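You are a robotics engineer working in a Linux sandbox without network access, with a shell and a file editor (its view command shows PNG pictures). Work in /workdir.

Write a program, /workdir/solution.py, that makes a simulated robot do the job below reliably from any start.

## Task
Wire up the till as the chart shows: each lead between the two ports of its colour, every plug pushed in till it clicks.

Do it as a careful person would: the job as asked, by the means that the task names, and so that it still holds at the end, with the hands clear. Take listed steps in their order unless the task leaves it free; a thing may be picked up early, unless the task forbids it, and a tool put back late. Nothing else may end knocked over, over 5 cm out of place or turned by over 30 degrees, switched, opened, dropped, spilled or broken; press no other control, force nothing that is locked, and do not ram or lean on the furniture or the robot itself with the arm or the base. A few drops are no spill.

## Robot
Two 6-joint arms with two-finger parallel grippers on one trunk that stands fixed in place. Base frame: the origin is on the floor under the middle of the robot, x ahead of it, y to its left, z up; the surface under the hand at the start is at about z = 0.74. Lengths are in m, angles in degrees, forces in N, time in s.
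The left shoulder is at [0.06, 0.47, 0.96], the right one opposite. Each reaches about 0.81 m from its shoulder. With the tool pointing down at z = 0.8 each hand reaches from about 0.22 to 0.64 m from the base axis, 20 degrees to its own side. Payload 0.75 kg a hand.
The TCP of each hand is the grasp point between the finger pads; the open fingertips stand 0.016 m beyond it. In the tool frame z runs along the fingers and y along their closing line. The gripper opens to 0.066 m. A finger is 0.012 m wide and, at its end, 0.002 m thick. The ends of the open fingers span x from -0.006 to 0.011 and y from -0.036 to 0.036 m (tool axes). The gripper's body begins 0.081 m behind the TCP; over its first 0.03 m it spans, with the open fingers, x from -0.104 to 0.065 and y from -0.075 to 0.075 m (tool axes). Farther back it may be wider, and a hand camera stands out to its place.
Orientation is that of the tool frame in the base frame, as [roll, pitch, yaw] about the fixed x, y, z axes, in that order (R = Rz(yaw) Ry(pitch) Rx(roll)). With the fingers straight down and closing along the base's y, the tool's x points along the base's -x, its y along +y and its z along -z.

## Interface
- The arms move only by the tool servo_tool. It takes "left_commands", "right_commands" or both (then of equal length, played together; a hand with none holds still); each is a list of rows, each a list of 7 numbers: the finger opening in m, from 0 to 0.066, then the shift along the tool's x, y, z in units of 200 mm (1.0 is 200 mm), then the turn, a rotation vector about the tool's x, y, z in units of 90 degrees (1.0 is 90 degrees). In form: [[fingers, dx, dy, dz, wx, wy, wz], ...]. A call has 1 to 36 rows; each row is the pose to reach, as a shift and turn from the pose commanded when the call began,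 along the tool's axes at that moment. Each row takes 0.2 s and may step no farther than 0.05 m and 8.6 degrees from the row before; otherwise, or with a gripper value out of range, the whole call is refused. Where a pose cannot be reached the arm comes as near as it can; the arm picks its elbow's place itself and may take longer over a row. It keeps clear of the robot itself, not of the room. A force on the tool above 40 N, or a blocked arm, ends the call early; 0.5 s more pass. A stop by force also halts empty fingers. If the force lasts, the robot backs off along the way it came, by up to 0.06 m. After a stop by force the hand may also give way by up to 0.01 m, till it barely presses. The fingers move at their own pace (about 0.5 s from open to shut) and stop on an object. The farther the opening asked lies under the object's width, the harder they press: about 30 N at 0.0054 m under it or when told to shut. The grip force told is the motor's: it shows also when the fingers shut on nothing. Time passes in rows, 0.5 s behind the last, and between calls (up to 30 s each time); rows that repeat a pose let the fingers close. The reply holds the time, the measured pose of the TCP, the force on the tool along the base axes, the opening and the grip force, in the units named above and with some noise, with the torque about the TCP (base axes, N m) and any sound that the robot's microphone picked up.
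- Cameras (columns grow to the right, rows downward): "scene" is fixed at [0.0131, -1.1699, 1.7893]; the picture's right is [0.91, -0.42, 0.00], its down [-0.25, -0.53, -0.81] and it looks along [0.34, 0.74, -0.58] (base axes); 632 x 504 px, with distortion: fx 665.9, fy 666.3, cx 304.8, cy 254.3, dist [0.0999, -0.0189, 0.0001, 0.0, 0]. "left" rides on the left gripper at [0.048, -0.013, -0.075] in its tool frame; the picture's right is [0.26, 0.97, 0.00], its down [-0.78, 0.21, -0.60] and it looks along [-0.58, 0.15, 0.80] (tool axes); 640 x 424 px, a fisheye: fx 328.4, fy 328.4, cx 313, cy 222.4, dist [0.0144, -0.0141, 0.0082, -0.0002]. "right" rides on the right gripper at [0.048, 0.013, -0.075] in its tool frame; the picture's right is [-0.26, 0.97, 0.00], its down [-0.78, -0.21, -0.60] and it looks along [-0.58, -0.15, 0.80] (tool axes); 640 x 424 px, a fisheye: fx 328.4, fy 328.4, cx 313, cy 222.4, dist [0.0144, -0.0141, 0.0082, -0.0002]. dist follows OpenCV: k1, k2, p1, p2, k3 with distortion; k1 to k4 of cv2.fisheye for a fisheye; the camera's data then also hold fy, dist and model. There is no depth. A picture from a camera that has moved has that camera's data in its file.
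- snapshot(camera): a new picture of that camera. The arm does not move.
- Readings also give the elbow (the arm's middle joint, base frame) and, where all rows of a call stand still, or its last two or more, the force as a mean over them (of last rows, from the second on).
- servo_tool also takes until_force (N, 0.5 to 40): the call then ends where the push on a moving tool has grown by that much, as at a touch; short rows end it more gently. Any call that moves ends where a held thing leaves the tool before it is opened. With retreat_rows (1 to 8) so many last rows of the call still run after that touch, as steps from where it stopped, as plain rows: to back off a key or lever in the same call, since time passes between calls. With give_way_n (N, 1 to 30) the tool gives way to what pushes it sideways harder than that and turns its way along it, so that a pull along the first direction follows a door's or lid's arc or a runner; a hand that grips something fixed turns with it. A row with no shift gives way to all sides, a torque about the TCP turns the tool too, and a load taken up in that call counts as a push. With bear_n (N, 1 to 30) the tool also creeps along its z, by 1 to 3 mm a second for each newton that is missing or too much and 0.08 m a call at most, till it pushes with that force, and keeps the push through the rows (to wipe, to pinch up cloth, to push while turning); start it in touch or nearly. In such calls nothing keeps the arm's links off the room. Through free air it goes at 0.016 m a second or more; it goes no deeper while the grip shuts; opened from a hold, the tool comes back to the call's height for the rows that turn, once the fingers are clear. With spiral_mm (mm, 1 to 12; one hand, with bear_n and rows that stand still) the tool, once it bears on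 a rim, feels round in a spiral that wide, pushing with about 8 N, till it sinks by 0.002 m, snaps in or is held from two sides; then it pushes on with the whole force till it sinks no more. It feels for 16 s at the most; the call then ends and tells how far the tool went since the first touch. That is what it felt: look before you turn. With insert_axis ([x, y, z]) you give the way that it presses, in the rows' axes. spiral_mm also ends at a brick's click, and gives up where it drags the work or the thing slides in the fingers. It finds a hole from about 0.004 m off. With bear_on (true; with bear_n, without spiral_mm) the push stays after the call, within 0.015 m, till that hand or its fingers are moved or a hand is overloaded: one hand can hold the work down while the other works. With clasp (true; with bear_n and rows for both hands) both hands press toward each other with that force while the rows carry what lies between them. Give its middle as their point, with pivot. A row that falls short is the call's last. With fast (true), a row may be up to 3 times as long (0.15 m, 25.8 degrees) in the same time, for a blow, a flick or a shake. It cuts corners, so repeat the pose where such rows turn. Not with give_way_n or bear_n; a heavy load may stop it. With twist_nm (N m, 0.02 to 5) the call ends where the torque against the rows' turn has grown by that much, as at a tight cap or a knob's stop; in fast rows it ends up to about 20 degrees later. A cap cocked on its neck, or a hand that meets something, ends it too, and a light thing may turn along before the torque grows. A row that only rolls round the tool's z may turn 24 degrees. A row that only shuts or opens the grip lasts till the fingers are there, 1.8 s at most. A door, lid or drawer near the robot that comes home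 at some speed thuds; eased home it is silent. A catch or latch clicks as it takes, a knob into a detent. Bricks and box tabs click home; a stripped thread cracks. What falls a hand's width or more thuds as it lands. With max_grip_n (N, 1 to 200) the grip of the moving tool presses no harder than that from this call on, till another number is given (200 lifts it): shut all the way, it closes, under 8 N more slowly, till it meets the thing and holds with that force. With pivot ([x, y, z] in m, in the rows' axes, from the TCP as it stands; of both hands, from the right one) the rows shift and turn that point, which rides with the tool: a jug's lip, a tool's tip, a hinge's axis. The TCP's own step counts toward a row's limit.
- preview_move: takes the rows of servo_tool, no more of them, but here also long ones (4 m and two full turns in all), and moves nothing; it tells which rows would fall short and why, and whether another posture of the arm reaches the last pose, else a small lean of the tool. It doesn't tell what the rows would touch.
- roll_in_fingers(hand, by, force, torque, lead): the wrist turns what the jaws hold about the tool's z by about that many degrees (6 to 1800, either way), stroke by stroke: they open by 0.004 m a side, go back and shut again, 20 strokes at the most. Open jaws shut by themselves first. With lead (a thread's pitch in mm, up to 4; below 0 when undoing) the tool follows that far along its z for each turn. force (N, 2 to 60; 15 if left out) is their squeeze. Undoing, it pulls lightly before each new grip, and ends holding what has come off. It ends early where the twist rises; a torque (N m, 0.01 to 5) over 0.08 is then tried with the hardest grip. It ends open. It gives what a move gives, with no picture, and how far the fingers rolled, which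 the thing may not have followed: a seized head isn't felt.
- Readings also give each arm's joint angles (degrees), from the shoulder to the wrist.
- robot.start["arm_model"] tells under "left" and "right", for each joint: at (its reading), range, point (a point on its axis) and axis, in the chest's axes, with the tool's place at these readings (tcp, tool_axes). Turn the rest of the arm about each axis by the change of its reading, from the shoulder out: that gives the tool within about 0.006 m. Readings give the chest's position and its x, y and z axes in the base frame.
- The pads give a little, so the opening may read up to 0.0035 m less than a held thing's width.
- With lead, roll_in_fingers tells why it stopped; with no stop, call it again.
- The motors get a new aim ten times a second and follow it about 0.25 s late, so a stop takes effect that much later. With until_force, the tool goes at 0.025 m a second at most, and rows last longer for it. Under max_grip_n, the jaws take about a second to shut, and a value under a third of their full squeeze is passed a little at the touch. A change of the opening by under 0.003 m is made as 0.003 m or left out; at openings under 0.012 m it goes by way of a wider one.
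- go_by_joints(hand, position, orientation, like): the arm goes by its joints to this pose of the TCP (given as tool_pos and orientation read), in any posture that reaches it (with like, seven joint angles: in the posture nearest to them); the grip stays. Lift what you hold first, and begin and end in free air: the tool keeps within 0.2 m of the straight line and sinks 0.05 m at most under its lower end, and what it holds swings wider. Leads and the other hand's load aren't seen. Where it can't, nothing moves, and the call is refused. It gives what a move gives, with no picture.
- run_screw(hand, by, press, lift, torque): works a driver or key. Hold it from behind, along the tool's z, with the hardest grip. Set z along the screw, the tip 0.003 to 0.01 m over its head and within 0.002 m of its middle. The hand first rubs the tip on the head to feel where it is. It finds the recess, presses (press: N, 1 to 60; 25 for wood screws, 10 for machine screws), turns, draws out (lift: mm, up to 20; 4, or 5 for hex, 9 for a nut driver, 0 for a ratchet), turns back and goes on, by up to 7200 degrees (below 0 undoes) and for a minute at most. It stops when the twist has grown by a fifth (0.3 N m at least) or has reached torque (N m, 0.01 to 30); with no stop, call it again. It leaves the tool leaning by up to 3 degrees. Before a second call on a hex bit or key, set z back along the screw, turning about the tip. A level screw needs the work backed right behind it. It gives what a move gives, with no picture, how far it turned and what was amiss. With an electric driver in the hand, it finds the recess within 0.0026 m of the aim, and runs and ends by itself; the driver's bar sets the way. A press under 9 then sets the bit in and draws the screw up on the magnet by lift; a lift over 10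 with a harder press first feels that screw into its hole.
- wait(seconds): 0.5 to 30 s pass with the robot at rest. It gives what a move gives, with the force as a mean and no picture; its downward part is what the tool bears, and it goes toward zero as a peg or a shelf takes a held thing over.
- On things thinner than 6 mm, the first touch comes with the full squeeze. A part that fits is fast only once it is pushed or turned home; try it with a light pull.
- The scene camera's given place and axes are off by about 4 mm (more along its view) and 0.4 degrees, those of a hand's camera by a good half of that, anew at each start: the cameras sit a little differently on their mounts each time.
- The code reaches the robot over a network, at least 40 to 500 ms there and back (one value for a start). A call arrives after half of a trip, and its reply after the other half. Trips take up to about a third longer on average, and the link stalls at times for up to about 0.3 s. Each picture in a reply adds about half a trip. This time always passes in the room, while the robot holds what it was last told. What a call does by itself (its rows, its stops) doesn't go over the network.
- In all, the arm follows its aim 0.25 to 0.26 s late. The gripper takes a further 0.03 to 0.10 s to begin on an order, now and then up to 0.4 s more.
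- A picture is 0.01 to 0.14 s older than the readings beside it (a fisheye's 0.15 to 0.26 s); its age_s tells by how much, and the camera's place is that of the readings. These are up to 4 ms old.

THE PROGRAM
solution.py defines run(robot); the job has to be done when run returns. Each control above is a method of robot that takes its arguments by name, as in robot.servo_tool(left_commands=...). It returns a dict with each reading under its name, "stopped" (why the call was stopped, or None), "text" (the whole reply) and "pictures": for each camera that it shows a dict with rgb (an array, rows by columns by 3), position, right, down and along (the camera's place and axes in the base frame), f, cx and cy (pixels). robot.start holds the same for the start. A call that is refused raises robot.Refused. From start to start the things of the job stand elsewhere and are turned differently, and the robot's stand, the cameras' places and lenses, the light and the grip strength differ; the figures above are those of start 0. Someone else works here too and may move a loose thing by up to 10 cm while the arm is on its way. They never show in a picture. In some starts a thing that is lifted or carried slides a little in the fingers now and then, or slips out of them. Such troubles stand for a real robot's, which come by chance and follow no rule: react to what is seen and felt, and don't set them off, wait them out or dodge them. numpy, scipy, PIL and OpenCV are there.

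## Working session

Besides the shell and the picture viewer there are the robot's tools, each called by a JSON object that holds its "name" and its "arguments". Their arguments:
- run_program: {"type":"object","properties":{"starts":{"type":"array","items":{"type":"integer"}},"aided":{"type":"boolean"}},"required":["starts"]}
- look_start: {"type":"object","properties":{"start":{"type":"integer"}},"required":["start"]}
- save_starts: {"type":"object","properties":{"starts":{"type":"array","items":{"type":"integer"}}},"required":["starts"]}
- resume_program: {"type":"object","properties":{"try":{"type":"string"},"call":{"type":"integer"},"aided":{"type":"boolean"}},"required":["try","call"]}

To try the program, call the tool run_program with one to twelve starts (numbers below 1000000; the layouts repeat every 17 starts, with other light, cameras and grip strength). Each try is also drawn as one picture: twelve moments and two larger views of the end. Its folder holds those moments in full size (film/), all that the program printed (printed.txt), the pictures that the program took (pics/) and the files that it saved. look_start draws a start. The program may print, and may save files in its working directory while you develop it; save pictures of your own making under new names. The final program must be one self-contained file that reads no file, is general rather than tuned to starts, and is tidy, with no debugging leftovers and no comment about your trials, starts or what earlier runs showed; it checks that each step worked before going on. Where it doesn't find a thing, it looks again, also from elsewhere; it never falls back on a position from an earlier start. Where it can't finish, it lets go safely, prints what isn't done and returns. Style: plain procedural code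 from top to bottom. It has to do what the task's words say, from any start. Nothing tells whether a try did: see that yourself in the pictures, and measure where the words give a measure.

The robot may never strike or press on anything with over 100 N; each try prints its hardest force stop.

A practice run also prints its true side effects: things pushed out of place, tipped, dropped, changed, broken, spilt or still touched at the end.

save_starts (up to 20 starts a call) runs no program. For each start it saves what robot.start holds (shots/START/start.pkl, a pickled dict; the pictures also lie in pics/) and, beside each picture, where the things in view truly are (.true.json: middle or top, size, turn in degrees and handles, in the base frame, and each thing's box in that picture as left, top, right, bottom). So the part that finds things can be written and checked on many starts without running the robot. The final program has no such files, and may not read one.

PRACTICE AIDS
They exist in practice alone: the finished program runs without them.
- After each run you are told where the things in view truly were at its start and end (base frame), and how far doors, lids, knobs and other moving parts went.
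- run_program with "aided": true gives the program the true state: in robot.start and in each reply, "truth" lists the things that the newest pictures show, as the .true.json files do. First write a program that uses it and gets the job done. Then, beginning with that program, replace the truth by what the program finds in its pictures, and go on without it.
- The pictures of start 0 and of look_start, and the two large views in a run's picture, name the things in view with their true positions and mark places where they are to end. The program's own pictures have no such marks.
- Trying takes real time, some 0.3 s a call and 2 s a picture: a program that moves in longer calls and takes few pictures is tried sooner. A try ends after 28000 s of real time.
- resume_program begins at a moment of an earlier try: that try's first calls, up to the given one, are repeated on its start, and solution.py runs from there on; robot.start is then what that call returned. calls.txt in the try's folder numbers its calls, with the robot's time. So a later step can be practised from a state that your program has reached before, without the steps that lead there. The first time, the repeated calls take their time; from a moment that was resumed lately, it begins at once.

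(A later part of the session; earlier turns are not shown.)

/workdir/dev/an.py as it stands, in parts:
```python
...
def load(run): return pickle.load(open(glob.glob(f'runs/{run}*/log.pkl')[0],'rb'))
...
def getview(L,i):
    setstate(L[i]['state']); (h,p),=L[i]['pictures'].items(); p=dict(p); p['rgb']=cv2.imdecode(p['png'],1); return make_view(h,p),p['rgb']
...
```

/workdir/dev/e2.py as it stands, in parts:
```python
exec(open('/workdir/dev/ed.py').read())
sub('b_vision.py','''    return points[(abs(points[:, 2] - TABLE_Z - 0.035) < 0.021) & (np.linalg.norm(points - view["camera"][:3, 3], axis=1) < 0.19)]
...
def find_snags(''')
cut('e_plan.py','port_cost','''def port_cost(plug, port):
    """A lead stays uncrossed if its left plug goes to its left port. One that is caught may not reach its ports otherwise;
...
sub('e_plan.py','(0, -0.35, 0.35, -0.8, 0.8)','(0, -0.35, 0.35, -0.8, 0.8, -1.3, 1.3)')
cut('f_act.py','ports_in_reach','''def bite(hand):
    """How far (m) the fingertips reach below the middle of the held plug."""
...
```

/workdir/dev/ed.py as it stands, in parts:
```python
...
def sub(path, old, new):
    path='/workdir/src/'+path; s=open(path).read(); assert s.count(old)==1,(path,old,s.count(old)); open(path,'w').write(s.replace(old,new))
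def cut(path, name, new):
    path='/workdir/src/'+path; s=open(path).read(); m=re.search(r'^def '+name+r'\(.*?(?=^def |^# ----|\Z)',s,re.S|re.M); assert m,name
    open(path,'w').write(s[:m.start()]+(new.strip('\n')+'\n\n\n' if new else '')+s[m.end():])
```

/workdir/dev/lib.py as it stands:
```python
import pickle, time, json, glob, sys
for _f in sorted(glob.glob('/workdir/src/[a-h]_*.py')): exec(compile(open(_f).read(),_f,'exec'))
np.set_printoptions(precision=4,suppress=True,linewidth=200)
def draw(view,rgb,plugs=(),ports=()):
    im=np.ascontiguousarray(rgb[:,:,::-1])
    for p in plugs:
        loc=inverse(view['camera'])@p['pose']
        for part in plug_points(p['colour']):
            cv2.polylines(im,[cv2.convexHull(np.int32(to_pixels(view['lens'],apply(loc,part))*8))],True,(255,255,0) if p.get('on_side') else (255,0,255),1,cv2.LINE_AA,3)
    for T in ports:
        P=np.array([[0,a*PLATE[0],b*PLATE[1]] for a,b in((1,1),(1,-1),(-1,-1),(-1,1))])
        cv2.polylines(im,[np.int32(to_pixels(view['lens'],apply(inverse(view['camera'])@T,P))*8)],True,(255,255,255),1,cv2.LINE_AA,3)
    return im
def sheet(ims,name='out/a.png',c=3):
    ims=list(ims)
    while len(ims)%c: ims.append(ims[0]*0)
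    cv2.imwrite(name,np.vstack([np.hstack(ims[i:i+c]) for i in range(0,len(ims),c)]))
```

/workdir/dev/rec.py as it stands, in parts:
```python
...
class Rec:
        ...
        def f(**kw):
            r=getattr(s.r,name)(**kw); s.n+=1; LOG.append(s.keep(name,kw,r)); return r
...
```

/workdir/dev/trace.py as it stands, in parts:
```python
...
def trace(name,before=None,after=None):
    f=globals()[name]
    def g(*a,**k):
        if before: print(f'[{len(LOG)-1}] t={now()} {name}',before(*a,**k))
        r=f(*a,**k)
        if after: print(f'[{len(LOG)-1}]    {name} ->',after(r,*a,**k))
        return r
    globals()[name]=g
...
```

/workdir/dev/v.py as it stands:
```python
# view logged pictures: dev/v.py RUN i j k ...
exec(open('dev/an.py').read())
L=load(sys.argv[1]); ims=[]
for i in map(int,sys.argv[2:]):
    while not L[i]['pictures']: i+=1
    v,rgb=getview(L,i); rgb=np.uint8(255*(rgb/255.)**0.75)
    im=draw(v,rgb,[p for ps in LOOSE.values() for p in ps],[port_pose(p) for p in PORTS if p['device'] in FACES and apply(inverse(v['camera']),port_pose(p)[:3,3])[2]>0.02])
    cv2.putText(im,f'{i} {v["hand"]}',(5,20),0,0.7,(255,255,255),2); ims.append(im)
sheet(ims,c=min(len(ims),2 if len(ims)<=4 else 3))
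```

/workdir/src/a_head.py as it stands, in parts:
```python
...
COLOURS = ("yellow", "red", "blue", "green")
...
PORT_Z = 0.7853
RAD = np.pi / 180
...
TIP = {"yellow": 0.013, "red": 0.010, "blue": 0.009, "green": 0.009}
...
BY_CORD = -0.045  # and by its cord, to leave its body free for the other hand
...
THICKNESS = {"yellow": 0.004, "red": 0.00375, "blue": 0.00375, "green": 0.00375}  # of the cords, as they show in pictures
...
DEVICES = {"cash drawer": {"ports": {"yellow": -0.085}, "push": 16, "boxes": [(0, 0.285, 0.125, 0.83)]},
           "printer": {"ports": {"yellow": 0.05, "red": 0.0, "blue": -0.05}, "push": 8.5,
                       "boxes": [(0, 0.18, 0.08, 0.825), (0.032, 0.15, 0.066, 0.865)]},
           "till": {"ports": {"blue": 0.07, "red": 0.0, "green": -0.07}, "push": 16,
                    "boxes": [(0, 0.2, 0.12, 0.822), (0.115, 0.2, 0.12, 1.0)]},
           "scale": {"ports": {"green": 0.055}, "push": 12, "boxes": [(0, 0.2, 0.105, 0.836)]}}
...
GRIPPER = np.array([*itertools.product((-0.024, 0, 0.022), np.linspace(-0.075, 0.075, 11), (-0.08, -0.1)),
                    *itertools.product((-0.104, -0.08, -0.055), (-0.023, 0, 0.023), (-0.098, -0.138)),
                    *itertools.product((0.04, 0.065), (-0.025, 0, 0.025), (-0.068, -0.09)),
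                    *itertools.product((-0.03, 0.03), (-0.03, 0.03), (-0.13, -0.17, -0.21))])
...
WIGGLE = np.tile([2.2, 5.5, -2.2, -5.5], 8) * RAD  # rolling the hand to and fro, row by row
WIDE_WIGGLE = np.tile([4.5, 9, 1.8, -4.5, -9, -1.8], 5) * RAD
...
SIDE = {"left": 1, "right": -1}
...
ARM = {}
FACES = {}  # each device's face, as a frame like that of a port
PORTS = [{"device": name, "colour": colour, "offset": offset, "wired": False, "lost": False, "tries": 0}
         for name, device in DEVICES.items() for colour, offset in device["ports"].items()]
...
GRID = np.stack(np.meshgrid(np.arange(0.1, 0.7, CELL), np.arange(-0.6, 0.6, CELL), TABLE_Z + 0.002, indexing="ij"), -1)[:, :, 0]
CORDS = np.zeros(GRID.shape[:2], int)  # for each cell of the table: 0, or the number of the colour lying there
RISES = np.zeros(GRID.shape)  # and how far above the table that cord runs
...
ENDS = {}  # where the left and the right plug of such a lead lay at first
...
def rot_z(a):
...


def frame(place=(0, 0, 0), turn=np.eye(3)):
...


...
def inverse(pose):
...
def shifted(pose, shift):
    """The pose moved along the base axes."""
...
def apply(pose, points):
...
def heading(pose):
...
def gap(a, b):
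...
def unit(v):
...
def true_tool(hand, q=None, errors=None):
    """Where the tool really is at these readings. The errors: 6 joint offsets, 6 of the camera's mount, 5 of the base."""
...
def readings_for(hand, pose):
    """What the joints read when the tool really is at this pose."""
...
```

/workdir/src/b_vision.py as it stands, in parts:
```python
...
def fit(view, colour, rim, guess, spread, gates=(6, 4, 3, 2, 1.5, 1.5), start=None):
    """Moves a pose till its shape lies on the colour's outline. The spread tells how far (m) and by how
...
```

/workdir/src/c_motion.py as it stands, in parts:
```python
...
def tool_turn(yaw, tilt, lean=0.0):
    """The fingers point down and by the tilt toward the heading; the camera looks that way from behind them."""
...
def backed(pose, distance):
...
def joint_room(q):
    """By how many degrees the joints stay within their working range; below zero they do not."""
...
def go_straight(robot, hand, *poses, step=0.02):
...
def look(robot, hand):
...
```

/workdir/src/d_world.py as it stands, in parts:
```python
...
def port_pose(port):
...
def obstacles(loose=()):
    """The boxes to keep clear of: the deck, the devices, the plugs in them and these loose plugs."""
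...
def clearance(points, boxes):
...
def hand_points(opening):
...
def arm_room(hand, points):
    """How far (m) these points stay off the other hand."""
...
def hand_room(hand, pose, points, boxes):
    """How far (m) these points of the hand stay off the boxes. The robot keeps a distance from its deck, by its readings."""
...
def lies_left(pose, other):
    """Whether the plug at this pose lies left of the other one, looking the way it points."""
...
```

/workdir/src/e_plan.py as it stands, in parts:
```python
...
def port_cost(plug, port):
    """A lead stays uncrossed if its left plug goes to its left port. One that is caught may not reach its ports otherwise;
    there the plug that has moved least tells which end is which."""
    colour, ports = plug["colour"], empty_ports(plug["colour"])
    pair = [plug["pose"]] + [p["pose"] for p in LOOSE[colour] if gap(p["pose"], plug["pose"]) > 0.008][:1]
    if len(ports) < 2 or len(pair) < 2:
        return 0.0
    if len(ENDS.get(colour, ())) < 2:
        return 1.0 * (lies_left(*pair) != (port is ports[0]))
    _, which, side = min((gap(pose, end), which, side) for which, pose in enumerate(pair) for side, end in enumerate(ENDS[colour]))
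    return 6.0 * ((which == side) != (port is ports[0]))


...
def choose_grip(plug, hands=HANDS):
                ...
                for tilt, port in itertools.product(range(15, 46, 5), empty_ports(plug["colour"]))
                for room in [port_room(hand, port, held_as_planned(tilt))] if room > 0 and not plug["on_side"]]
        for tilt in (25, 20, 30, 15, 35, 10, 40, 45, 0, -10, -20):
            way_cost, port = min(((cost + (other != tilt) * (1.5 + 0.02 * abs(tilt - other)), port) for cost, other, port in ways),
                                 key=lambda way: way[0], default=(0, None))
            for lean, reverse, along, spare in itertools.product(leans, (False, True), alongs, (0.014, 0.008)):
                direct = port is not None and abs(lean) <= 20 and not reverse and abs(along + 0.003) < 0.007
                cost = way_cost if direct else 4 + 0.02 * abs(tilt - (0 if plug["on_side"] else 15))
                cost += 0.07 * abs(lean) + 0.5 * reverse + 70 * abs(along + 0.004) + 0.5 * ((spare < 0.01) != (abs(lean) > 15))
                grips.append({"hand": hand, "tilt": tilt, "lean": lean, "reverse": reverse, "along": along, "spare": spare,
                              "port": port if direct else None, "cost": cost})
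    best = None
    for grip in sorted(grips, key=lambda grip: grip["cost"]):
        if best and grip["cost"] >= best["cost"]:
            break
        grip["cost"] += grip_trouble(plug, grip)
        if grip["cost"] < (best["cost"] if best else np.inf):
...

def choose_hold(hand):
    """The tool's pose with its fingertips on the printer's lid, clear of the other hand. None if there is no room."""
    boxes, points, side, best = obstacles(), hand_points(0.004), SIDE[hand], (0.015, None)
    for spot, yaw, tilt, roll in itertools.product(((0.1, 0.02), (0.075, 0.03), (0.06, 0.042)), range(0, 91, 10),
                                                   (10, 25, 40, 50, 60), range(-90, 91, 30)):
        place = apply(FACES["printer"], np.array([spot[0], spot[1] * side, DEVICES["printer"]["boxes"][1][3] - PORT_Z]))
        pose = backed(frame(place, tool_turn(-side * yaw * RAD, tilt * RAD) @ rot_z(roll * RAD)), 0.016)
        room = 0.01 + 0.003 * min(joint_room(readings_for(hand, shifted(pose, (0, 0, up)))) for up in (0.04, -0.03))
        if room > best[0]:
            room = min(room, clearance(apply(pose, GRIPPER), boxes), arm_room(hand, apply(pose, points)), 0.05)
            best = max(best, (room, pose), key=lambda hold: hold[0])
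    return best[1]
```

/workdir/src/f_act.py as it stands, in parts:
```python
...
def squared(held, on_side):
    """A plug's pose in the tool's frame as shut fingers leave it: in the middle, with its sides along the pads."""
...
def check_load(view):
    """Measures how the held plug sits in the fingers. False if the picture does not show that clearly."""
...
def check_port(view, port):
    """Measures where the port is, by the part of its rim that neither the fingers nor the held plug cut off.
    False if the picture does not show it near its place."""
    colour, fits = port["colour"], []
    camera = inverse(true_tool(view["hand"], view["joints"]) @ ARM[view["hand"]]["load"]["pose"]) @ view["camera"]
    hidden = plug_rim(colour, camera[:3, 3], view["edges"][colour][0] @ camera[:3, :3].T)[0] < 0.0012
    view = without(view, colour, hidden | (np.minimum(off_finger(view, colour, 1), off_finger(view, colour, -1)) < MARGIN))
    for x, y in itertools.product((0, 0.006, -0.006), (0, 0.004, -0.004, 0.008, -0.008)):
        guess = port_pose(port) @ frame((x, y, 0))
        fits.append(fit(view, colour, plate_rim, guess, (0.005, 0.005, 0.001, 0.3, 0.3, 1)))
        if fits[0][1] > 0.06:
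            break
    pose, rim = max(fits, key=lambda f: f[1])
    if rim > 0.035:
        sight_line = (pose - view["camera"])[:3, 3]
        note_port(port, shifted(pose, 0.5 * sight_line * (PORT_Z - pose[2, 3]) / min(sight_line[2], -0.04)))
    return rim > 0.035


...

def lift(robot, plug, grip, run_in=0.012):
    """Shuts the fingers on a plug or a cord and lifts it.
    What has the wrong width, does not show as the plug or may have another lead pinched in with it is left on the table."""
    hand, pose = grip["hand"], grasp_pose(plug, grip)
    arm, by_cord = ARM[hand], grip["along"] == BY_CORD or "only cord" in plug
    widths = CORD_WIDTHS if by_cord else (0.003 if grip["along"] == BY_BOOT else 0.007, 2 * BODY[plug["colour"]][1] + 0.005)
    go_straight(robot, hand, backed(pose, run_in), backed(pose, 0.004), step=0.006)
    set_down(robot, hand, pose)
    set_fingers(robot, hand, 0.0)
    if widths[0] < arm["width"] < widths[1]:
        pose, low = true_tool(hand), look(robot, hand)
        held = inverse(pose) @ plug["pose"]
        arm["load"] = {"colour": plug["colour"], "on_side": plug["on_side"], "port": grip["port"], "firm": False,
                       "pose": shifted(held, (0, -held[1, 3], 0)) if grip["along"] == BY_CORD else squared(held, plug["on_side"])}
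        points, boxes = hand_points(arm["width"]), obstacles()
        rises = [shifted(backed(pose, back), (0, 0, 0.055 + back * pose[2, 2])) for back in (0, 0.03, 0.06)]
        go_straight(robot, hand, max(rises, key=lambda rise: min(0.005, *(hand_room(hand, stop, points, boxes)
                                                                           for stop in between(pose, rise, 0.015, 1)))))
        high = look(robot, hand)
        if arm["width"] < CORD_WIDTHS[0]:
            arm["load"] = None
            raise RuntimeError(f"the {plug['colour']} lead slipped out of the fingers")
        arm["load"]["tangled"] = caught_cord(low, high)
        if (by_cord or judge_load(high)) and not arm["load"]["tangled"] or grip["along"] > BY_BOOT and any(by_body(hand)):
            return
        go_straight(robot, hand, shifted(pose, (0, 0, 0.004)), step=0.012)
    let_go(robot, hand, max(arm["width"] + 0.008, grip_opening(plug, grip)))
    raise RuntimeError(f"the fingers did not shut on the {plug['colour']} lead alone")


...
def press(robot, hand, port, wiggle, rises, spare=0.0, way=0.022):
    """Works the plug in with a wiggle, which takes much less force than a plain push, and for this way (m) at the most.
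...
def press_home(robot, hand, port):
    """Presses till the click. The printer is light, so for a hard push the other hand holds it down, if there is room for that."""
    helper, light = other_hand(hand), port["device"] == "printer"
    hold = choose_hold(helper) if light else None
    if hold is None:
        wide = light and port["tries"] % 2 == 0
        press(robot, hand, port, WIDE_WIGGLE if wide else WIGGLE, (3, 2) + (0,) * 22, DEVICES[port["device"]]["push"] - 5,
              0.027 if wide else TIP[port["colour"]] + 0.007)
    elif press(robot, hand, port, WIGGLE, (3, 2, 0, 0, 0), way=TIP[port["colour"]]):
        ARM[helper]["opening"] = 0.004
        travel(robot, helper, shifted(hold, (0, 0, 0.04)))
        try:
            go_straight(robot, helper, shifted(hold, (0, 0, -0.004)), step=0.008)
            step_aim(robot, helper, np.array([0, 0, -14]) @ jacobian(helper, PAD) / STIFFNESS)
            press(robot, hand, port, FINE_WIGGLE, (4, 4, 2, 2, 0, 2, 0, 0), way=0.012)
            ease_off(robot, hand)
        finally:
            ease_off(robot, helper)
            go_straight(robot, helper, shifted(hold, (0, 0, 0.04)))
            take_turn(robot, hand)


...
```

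```bash
cd /workdir; python dev/t85.py 080_start34@366-377 080_start34@366-394
```

```text
080_start34@366-377 red [391.  193.3 749.4] [  1.7  -8.3 -97.5] left t45 l0 a-9 s14 -> None 4.9
080_start34@366-394 red [441.1 186.8 746.6] [  1.3  -0.3 -57. ] left t35 l0 a-22 s14 -> None 5.8
```

View /workdir/out/a.png

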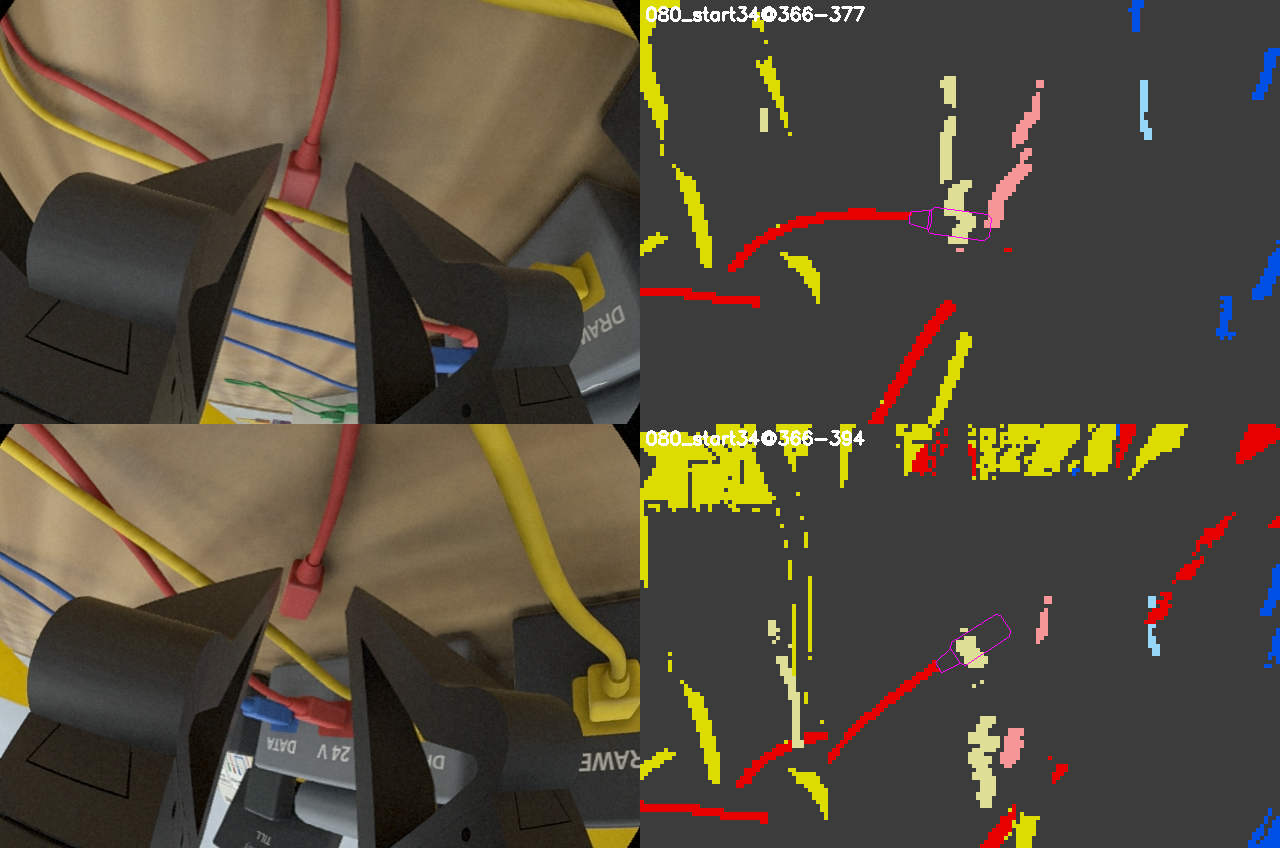

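```bash
cd /workdir; cp -r src src_bak_080; cat > /tmp/e1.py <<'E'
exec(open('/workdir/dev/ed.py').read())
sub('f_act.py','''        pose, low = true_tool(hand), look(robot, hand)
        held = inverse(pose) @ plug["pose"]
        arm["load"] = {"colour": plug["colour"], "on_side": plug["on_side"], "port": grip["port"], "firm": False,
                       "pose": shifted(held, (0, -held[1, 3], 0)) if grip["along"] == BY_CORD else squared(held, plug["on_side"])}
        points, boxes''','''        held = inverse(true_tool(hand)) @ plug["pose"]
        arm["load"] = {"colour": plug["colour"], "on_side": plug["on_side"], "port": grip["port"], "firm": False,
                       "pose": shifted(held, (0, -held[1, 3], 0)) if grip["along"] == BY_CORD else squared(held, plug["on_side"])}
        pose, low = slide_out(robot, hand, plug), look(robot, hand)
        points, boxes''')
sub('f_act.py','''def lift(robot''','''def slide_out(robot, hand, plug):
    """Draws a gripped plug back from under a cord that runs through the air. Gives the tool's pose on the table there."""
    pose, points, boxes = true_tool(hand), hand_points(ARM[hand]["width"]), obstacles()
    ahead, aside, _ = apply(inverse(frame(plug["pose"][:3, 3], rot_z(heading(plug["pose"])))), GRID[(CORDS > 0) & (RISES[..., 2] > 0)]).T
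    over = ahead[(abs(ahead - 0.006) < 0.026) & (abs(aside) < 0.012)]
    if len(over) < 3 or "only cord" in plug:
        return pose
    goal = shifted(pose, (over.min() - 0.038) * rot_z(heading(plug["pose"]))[:, 0])
    if joint_room(readings_for(hand, goal)) < 0 or hand_room(hand, goal, points, boxes) < 0.003:
        return pose
    go_straight(robot, hand, shifted(pose, (0, 0, 0.004)), shifted(goal, (0, 0, 0.004)), step=0.008)
    return goal


def lift(robot''')
sub('e_plan.py','''    if len(ports) < 2 or len(pair) < 2:
        return 0.0
    if len(ENDS.get(colour, ())) < 2:
        return 1.0 * (lies_left(*pair) != (port is ports[0]))
''','''    if len(ports) < 2:
        return 0.0
    if len(ENDS.get(colour, ())) < 2:
        return 1.0 * (len(pair) == 2 and lies_left(*pair) != (port is ports[0]))
''')
sub('e_plan.py','0.07 * abs(lean) + 0.5 * reverse','0.07 * abs(lean) + 1.5 * reverse')
cut('e_plan.py','choose_hold','''def choose_hold(hand):
    """The tool's pose with its fingertips on the printer's lid, or else on its front corner, clear of the other hand.
    None if there is no room."""
    boxes, points, side, best = obstacles(), hand_points(0.004), SIDE[hand], (0.015, None)
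    spots = ((0.1, 0.02, True), (0.075, 0.03, True), (0.06, 0.042, True), (0.016, 0.062, False))
    for (x, y, on_lid), yaw, tilt, roll in itertools.product(spots, range(0, 91, 10), (10, 25, 40, 50, 60), range(-90, 91, 30)):
        place = apply(FACES["printer"], np.array([x, y * side, DEVICES["printer"]["boxes"][on_lid][3] - PORT_Z]))
        pose = backed(frame(place, tool_turn(-side * yaw * RAD, tilt * RAD) @ rot_z(roll * RAD)), 0.016)
        room = 0.01 + 0.003 * min(joint_room(readings_for(hand, shifted(pose, (0, 0, up)))) for up in (0.04, -0.03))
        if room > best[0]:
            room = min(room, clearance(apply(pose, GRIPPER), boxes), arm_room(hand, apply(pose, points)), 0.05 if on_lid else 0.018)
            best = max(best, (room, pose), key=lambda hold: hold[0])
    return best[1]
''')
sub('f_act.py','''        wide = light and port["tries"] % 2 == 0
        press(robot, hand, port, WIDE_WIGGLE if wide else WIGGLE, (3, 2) + (0,) * 22, DEVICES[port["device"]]["push"] - 5,
              0.027 if wide else TIP[port["colour"]] + 0.007)
''','''        spare = DEVICES[port["device"]]["push"] - 5
        if press(robot, hand, port, WIGGLE, (3, 2) + (0,) * 22, spare, TIP[port["colour"]] + 0.007) and light:
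            press(robot, hand, port, WIDE_WIGGLE, (0,) * 10, way=0.018)
''')
sub('f_act.py','''    for x, y in itertools.product((0, 0.006, -0.006), (0, 0.004, -0.004, 0.008, -0.008)):
        guess = port_pose(port) @ frame((x, y, 0))
        fits.append(fit(view, colour, plate_rim, guess, (0.005, 0.005, 0.001, 0.3, 0.3, 1)))
        if fits[0][1] > 0.06:
            break
    pose, rim = max(fits, key=lambda f: f[1])
''','''    for x, y in itertools.product(sorted(range(-3, 5), key=abs), sorted(range(-4, 5), key=abs)):
        guess = port_pose(port) @ frame((0.006 * x, 0.004 * y, 0))
        pose, rim = fit(view, colour, plate_rim, guess, (0.005, 0.005, 0.001, 0.3, 0.3, 1))
        fits.append((pose, rim - 0.5 * max(0, gap(pose, port_pose(port)) - 0.008)))
        if fits[0][1] > 0.06:
            break
    pose, rim = max(fits, key=lambda f: f[1])
''')
E
python /tmp/e1.py; cat dev/ed.py; cat > dev/t91.py <<'E'
# check_port: present code against the logged outcome
exec(open('dev/an.py').read())
import re
for run in sys.argv[1:]:
    L=load(run); T=open(glob.glob(f'runs/{run}*/trace.txt')[0]).read().split('\n'); cur=None
    for l in T:
        m=re.match(r'\[(\d+)\] t=\S+ plug_in (\w+) (.*) (\w+) room',l)
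        if m: cur=m[3],m[4]
        m=re.match(r'\[(\d+)\]\s+check_port -> (\w+) \[(.*?)\]',l)
        if m:
            i=int(m[1]); v,rgb=getview(L,i); check_load(v); p=[p for p in PORTS if (p['device'],p['colour'])==cur][0]
            t=time.time(); ok=check_port(v,p); t=time.time()-t
            d=port_pose(p)[:3,3]*1000-np.array(m[3].split(),float)
            if str(ok)!=m[2] or abs(d).max()>0.4: print(run,i,cur,m[2],ok,d.round(1),round(t,2))
    print(run,'done')
E
python dev/t91.py 080_start33 080_start34 079_start37 079_start39 073_start30
```

```text
import re
def sub(path, old, new):
    path='/workdir/src/'+path; s=open(path).read(); assert s.count(old)==1,(path,old,s.count(old)); open(path,'w').write(s.replace(old,new))
def cut(path, name, new):
    path='/workdir/src/'+path; s=open(path).read(); m=re.search(r'^def '+name+r'\(.*?(?=^def |^# ----|\Z)',s,re.S|re.M); assert m,name
    open(path,'w').write(s[:m.start()]+(new.strip('\n')+'\n\n\n' if new else '')+s[m.end():])
080_start33 388 ('printer', 'blue') False True [-22.   12.6   0.1] 0.21
080_start33 done
080_start34 done
079_start37 done
079_start39 331 ('printer', 'blue') True True [ 0.9 -0.2 -0.2] 0.16
079_start39 done
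073_start30 223 ('printer', 'red') True True [ 0.5  0.2 -0.1] 0.18
073_start30 done
```

```bash
cd /workdir; cat > dev/t92.py <<'E'
# cords high in the air in the pictures after letting go
exec(open('dev/an.py').read())
def air(view,colour):
    rays, outs = view["edges"][colour]
    apart = cdist(rays, rays)
    facing = (outs @ outs.T < -0.93) & (apart ** 2 - (outs @ rays.T) ** 2 < (1.2 / view["lens"]["f"]) ** 2) & (outs @ rays.T < -0.006)
    pairs = [(i, np.where(facing[i], apart[i], np.inf).argmin()) for i in np.nonzero(facing.any(axis=1))[0]]
    points = apply(view["camera"], np.array([unit(rays[i] + rays[j]) * THICKNESS[colour] / apart[i, j] for i, j in pairs]).reshape(-1, 3))
    d=np.linalg.norm(points - view["camera"][:3, 3], axis=1)
    points = points[(d < 0.15)&(d>0.075)&(points[:,2]>0.792)]
    return points[(cdist(points, points) < 0.004).sum(axis=1) > 10]
for run in sys.argv[1:]:
    L=load(run); n=0
    for i,d in enumerate(L):
        if d['call']!='snapshot' or i<30: continue
        h=d['kw']['camera']
        if d['state']['ARM'][h]['load'] or not L[i-3]['state']['ARM'][h]['load'] and L[i-3]['state']['ARM'][h]['opening']!=0: continue
        v,rgb=getview(L,i); n+=1
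        for c in COLOURS:
            P=air(v,c)
            if len(P)>40: print(run,i,c,len(P),np.ptp(P,axis=0).round(3),apply(inverse(true_tool(h,v['joints'])),P).mean(axis=0).round(3),P[:,2].max().round(3))
    print(run,'done',n)
E
python dev/t92.py 080_start33 080_start34 079_start33 079_start34 079_start37 079_start39 074_start34 074_start37 073_start27 073_start33
```

```text
080_start33 72 yellow 116 [0.024 0.033 0.024] [0.018 0.077 0.004] 0.818
080_start33 110 yellow 45 [0.056 0.076 0.031] [ 0.007 -0.053  0.024] 0.847
080_start33 165 yellow 127 [0.033 0.001 0.026] [-0.076  0.028 -0.024] 0.918
080_start33 165 green 44 [0.004 0.012 0.003] [0.009 0.094 0.028] 0.828
080_start33 206 yellow 70 [0.047 0.083 0.023] [0.021 0.044 0.021] 0.844
080_start33 206 blue 165 [0.037 0.093 0.045] [ 0.013 -0.048  0.036] 0.849
080_start33 271 blue 62 [0.031 0.028 0.041] [-0.001  0.052  0.037] 0.856
080_start33 271 green 46 [0.015 0.022 0.019] [-0.002 -0.047  0.041] 0.835
080_start33 336 yellow 171 [0.007 0.023 0.002] [-0.025  0.007 -0.024] 0.892
080_start33 336 blue 86 [0.052 0.072 0.017] [-0.001  0.057  0.023] 0.849
080_start33 492 blue 76 [0.017 0.034 0.029] [ 0.005 -0.074  0.038] 0.838
080_start33 566 green 209 [0.07  0.121 0.106] [-0.001 -0.024  0.013] 0.902
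080_start33 629 green 434 [0.073 0.05  0.037] [ 0.007 -0.015  0.009] 0.829
080_start33 820 green 99 [0.027 0.019 0.013] [-0.051  0.008 -0.017] 0.819
080_start33 854 yellow 171 [0.005 0.021 0.001] [-0.021  0.008 -0.027] 0.891
080_start33 done 16
080_start34 77 yellow 43 [0.014 0.024 0.02 ] [ 0.004 -0.065  0.032] 0.838
080_start34 117 blue 54 [0.02  0.027 0.025] [ 0.002 -0.075  0.038] 0.843
080_start34 153 blue 43 [0.007 0.016 0.008] [0.006 0.092 0.023] 0.837
080_start34 153 green 122 [0.014 0.024 0.023] [ 0.017 -0.074  0.021] 0.84
080_start34 227 blue 164 [0.037 0.083 0.046] [ 0.007 -0.045  0.03 ] 0.85
080_start34 276 blue 53 [0.009 0.018 0.008] [0.023 0.081 0.023] 0.831
080_start34 408 yellow 163 [0.061 0.124 0.031] [0.001 0.012 0.019] 0.823
080_start34 done 12
079_start33 122 yellow 177 [0.051 0.003 0.031] [-0.047  0.023 -0.015] 0.894
079_start33 122 green 96 [0.02  0.03  0.023] [0.017 0.095 0.022] 0.828
079_start33 265 yellow 56 [0.015 0.023 0.023] [0.01  0.025 0.022] 0.843
079_start33 265 blue 182 [0.035 0.092 0.041] [ 0.013 -0.052  0.031] 0.847
079_start33 312 yellow 88 [0.011 0.022 0.003] [-0.069 -0.025 -0.004] 0.884
079_start33 312 blue 80 [0.025 0.022 0.028] [0.004 0.051 0.026] 0.853
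079_start33 345 yellow 73 [0.002 0.011 0.   ] [-0.016  0.003 -0.03 ] 0.891
079_start33 345 blue 100 [0.029 0.026 0.03 ] [-0.008  0.069  0.031] 0.847
079_start33 442 yellow 44 [0.007 0.013 0.005] [0.014 0.031 0.028] 0.809
079_start33 466 yellow 41 [0.006 0.004 0.   ] [-0.014  0.011 -0.027] 0.833
079_start33 486 yellow 78 [0.076 0.069 0.027] [-0.027  0.002 -0.02 ] 0.83
079_start33 556 yellow 61 [0.061 0.071 0.022] [-0.021  0.011 -0.   ] 0.817
079_start33 674 yellow 204 [0.049 0.112 0.026] [-0.017 -0.011 -0.001] 0.819
079_start33 717 yellow 55 [0.026 0.014 0.03 ] [0.02  0.034 0.028] 0.84
079_start33 828 yellow 43 [0.009 0.013 0.008] [ 0.008  0.076 -0.006] 0.827
079_start33 done 25
079_start34 76 yellow 60 [0.035 0.076 0.02 ] [ 0.01  -0.056  0.025] 0.838
079_start34 117 blue 81 [0.018 0.024 0.022] [ 0.007 -0.069  0.026] 0.847
079_start34 152 blue 42 [0.006 0.015 0.007] [0.005 0.095 0.029] 0.835
079_start34 152 green 62 [0.003 0.014 0.007] [ 0.016 -0.07   0.019] 0.839
079_start34 228 blue 149 [0.035 0.079 0.042] [ 0.007 -0.046  0.031] 0.849
079_start34 273 blue 60 [0.01  0.019 0.01 ] [0.024 0.075 0.019] 0.835
079_start34 301 yellow 71 [0.071 0.044 0.017] [-0.007  0.029 -0.036] 0.87
079_start34 362 red 356 [0.103 0.046 0.031] [0.033 0.02  0.011] 0.823
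079_start34 394 red 630 [0.075 0.105 0.027] [0.027 0.038 0.007] 0.837
079_start34 482 yellow 96 [0.006 0.012 0.002] [-0.023 -0.011 -0.038] 0.898
079_start34 done 14
079_start37 63 yellow 109 [0.046 0.109 0.111] [ 0.03  -0.004  0.043] 0.903
079_start37 104 blue 65 [0.019 0.027 0.026] [ 0.003 -0.073  0.034] 0.843
079_start37 142 blue 49 [0.005 0.014 0.009] [0.006 0.092 0.02 ] 0.837
079_start37 225 blue 154 [0.04  0.083 0.05 ] [ 0.004 -0.048  0.033] 0.849
079_start37 262 yellow 62 [0.006 0.007 0.002] [-0.032 -0.012 -0.033] 0.898
079_start37 262 blue 82 [0.026 0.026 0.033] [0.    0.052 0.026] 0.855
079_start37 297 blue 52 [0.009 0.018 0.008] [0.02  0.077 0.023] 0.833
079_start37 done 8
079_start39 128 blue 113 [0.018 0.031 0.03 ] [ 0.058 -0.062 -0.01 ] 0.828
079_start39 176 blue 104 [0.027 0.03  0.038] [ 0.011 -0.071  0.029] 0.841
079_start39 219 blue 48 [0.008 0.015 0.005] [0.006 0.092 0.021] 0.834
079_start39 260 blue 186 [0.029 0.083 0.032] [ 0.009 -0.051  0.022] 0.843
079_start39 298 blue 64 [0.02  0.026 0.021] [0.002 0.076 0.024] 0.844
079_start39 done 10
074_start34 65 yellow 99 [0.051 0.02  0.035] [-0.001 -0.081  0.005] 0.84
074_start34 101 green 61 [0.005 0.014 0.006] [ 0.015 -0.07   0.018] 0.838
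074_start34 138 yellow 54 [0.094 0.14  0.011] [ 0.003  0.039 -0.037] 0.893
074_start34 174 yellow 124 [0.072 0.069 0.048] [0.038 0.041 0.002] 0.858
074_start34 174 blue 166 [0.036 0.081 0.039] [ 0.007 -0.048  0.028] 0.847
074_start34 215 yellow 123 [0.031 0.085 0.013] [-0.023  0.005 -0.035] 0.91
074_start34 215 blue 74 [0.027 0.027 0.035] [0.005 0.055 0.031] 0.854
074_start34 267 blue 65 [0.009 0.019 0.009] [0.021 0.08  0.02 ] 0.833
074_start34 302 blue 96 [0.022 0.015 0.014] [-0.038  0.004  0.015] 0.829
074_start34 done 9
074_start37 49 yellow 118 [0.163 0.067 0.053] [ 0.014 -0.07   0.002] 0.859
074_start37 87 blue 48 [0.002 0.012 0.006] [0.007 0.091 0.02 ] 0.834
074_start37 151 yellow 126 [0.043 0.013 0.021] [ 0.03   0.073 -0.011] 0.831
074_start37 174 yellow 194 [0.177 0.096 0.066] [ 0.011 -0.017 -0.013] 0.868
074_start37 216 yellow 50 [0.015 0.021 0.02 ] [0.012 0.025 0.019] 0.843
074_start37 216 blue 99 [0.027 0.018 0.025] [ 0.008 -0.036  0.024] 0.848
074_start37 254 yellow 46 [0.013 0.01  0.004] [-0.074 -0.026 -0.012] 0.889
074_start37 254 blue 64 [0.029 0.029 0.039] [-0.001  0.051  0.035] 0.856
074_start37 290 blue 61 [0.024 0.08  0.01 ] [0.018 0.066 0.019] 0.836
074_start37 404 yellow 136 [0.124 0.098 0.038] [ 0.     0.035 -0.022] 0.843
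074_start37 434 yellow 72 [0.069 0.087 0.028] [0.036 0.061 0.   ] 0.839
074_start37 434 blue 52 [0.008 0.015 0.005] [-0.059  0.001  0.005] 0.832
074_start37 460 yellow 102 [0.096 0.093 0.069] [ 0.013  0.05  -0.025] 0.868
074_start37 480 yellow 49 [0.107 0.042 0.021] [ 0.024  0.057 -0.021] 0.83
074_start37 505 yellow 128 [0.041 0.094 0.02 ] [ 0.032  0.057 -0.011] 0.826
074_start37 534 yellow 205 [0.163 0.105 0.069] [ 0.015 -0.022 -0.014] 0.866
074_start37 557 yellow 112 [0.14  0.079 0.058] [ 0.021  0.026 -0.028] 0.868
074_start37 583 yellow 138 [0.151 0.086 0.063] [ 0.011  0.002 -0.023] 0.859
074_start37 670 yellow 75 [0.077 0.05  0.041] [ 0.02   0.042 -0.021] 0.842
074_start37 689 yellow 73 [0.005 0.052 0.016] [ 0.03   0.061 -0.014] 0.828
074_start37 707 yellow 113 [0.186 0.073 0.018] [ 0.014 -0.048 -0.008] 0.816
074_start37 724 blue 47 [0.014 0.013 0.004] [-0.066  0.015  0.007] 0.839
074_start37 759 yellow 58 [0.009 0.032 0.022] [0.009 0.068 0.028] 0.833
074_start37 790 yellow 94 [0.009 0.041 0.019] [ 0.03   0.055 -0.02 ] 0.828
074_start37 810 yellow 134 [0.176 0.096 0.019] [ 0.018  0.011 -0.016] 0.831
074_start37 876 yellow 67 [0.075 0.032 0.043] [ 0.016  0.051 -0.023] 0.846
074_start37 893 yellow 145 [0.07  0.043 0.041] [-0.005  0.043 -0.04 ] 0.873
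074_start37 done 29
073_start27 151 yellow 153 [0.004 0.018 0.001] [-0.018  0.008 -0.032] 0.893
073_start27 151 blue 52 [0.018 0.021 0.015] [-0.008  0.069  0.027] 0.844
073_start27 215 yellow 60 [0.078 0.026 0.042] [ 0.023  0.062 -0.   ] 0.84
073_start27 254 yellow 86 [0.032 0.133 0.058] [ 0.006  0.009 -0.003] 0.89
073_start27 254 blue 101 [0.032 0.029 0.041] [ 0.005 -0.031  0.034] 0.843
073_start27 295 blue 116 [0.023 0.026 0.026] [ 0.012 -0.066  0.025] 0.837
073_start27 361 yellow 96 [0.043 0.088 0.056] [-0.027 -0.013 -0.022] 0.891
073_start27 done 9
073_start33 44 red 46 [0.044 0.018 0.031] [-0.033  0.011 -0.034] 0.879
073_start33 63 yellow 86 [0.071 0.072 0.03 ] [-0.021 -0.023  0.003] 0.836
073_start33 134 yellow 177 [0.027 0.001 0.032] [-0.051  0.024 -0.029] 0.916
073_start33 174 yellow 46 [0.013 0.022 0.022] [0.012 0.022 0.021] 0.843
073_start33 174 blue 175 [0.035 0.091 0.041] [ 0.013 -0.052  0.032] 0.847
073_start33 215 yellow 172 [0.005 0.021 0.001] [-0.021  0.009 -0.027] 0.891
073_start33 215 blue 46 [0.006 0.014 0.006] [0.006 0.094 0.027] 0.833
073_start33 250 yellow 167 [0.005 0.02  0.001] [-0.022  0.008 -0.025] 0.892
073_start33 250 blue 61 [0.016 0.023 0.017] [-0.007  0.066  0.026] 0.849
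073_start33 270 yellow 64 [0.039 0.073 0.016] [-0.037  0.022  0.008] 0.836
073_start33 288 blue 42 [0.005 0.009 0.007] [-0.069  0.034 -0.023] 0.819
073_start33 306 blue 72 [0.019 0.02  0.01 ] [-0.064  0.001 -0.018] 0.818
073_start33 323 yellow 42 [0.007 0.013 0.005] [0.015 0.029 0.033] 0.808
073_start33 323 blue 74 [0.012 0.015 0.009] [-0.029  0.003  0.024] 0.81
073_start33 342 yellow 52 [0.007 0.001 0.005] [ 0.02   0.061 -0.047] 0.848
073_start33 342 green 43 [0.01  0.018 0.004] [-0.019  0.001 -0.015] 0.841
073_start33 443 yellow 105 [0.091 0.046 0.028] [-0.025  0.016 -0.002] 0.821
073_start33 461 yellow 75 [0.018 0.022 0.023] [0.028 0.037 0.026] 0.831
073_start33 done 23
```

```bash
cd /workdir; awk '/^\[613\] t=/,/^\[820\] t=/' runs/080_start33/trace.txt | cut -c1-220; python dev/v.py 080_start33 618 629 676 724 774 785
```

```text
[613] t=1372.9 fetch green
[613]    choose_stretch -> green [ 251.6 -241.6  745.5] [  0.    0.  159.1] right t15 l0 a-22 s14 -> None 5.3 along 0.038
[616]    choose_stretch -> green [ 251.3 -236.1  745.5] [  0.    0.  166.3] right t15 l0 a-22 s14 -> None 5.3 along 0.034
[618]    choose_pull -> [ 0.08 -0.04  0.  ] from [ 274.  -243.2  756.5] [180.   15.  -13.3]
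[629]    fetch -> []
Trying again: the green lead had to be moved first.
[629] t=1402.0 search green
[673] t=1507.8 fetch green
[673]    choose_stretch -> green [ 249.2 -281.   745.5] [  0.    0.  176.7] right t15 l0 a-22 s14 -> None 5.3 along 0.041
[676]    choose_stretch -> green [ 351.  -273.8  745.5] [ 0.  0. 37.] right t10 l0 a-22 s14 -> None 5.4 along 0.037
Trying again: the green cord is not where it was.
[678] t=1525.3 search green
[721] t=1625.7 fetch green
[721]    choose_stretch -> green [ 271.7 -282.9  745.5] [ 0.   0.  -4.1] right t15 l0 REV a-22 s8 -> None 6.3 along 0.033
[724]    choose_stretch -> green [ 320.  -297.   745.5] [   0.     0.  -141.6] right t10 l0 REV a-22 s14 -> None 5.9 along 0.046
Trying again: the green cord is not where it was.
[726] t=1643.5 search green
[769] t=1743.6 fetch green
[769]    choose_stretch -> green [ 286.  -283.2  745.5] [ 0.   0.  -1.4] right t0 l0 a-22 s14 -> None 5.6 along 0.015
[772]    choose_stretch -> green [ 350.8 -248.3  745.5] [  0.    0.  133.6] right t15 l0 a-22 s14 -> None 5.3 along 0.066
[774]    choose_pull -> [-0.08 -0.    0.  ] from [ 358.7 -266.8  756.5] [180.   15.  -39.9]
   [781] !! stopped=None heard=pop []
[785]    fetch -> []
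Trying again: the green lead had to be moved first.
[803]    inspect -> [True, True, True, True, True, True, False, False]
[803] t=1816.9 pick green SIDE [ 410.6 -326.4  752.6] [102.6   0.5 -19.1] right t0 l0 a-4 s14 -> None 4.0
[805]    sight -> green SIDE [ 411.6 -327.7  752.2] [105.5  -0.5 -18.6] rim 0.093 [([0.407, -0.329, 0.752], 71.0, 90), ([0.246, -0.268, 0.396], -152.0, 17)]
[807]    sight -> green SIDE [ 411.5 -327.5  752.1] [105.4  -0.6 -18.5] rim 0.092 [([0.407, -0.329, 0.752], 71.0, 90), ([0.246, -0.268, 0.396], -152.0, 17)]
[813]    check_load -> True [-1.8  1.   5.3] tilt 1.7 side True firm False w 0.0118
[813]    pick -> right [-1.8  1.   5.3] tilt 1.7 side True firm True w 0.0118
[813] t=1829.9 lay_down [-1.8  1.   5.3] tilt 1.7 side True firm True w 0.0118
[813]    choose_rest -> [ 430.  -260.   756.1] [42. -0. 40.]
[820]    lay_down -> ['green [ 413.6 -300.   746.9] [-0.1 -0.6 -5. ]']
[820] t=1842.5 pick green [ 413.6 -300.   746.9] [-0.1 -0.6 -5. ] right t25 l0 a-4 s14 -> till 0.0
```

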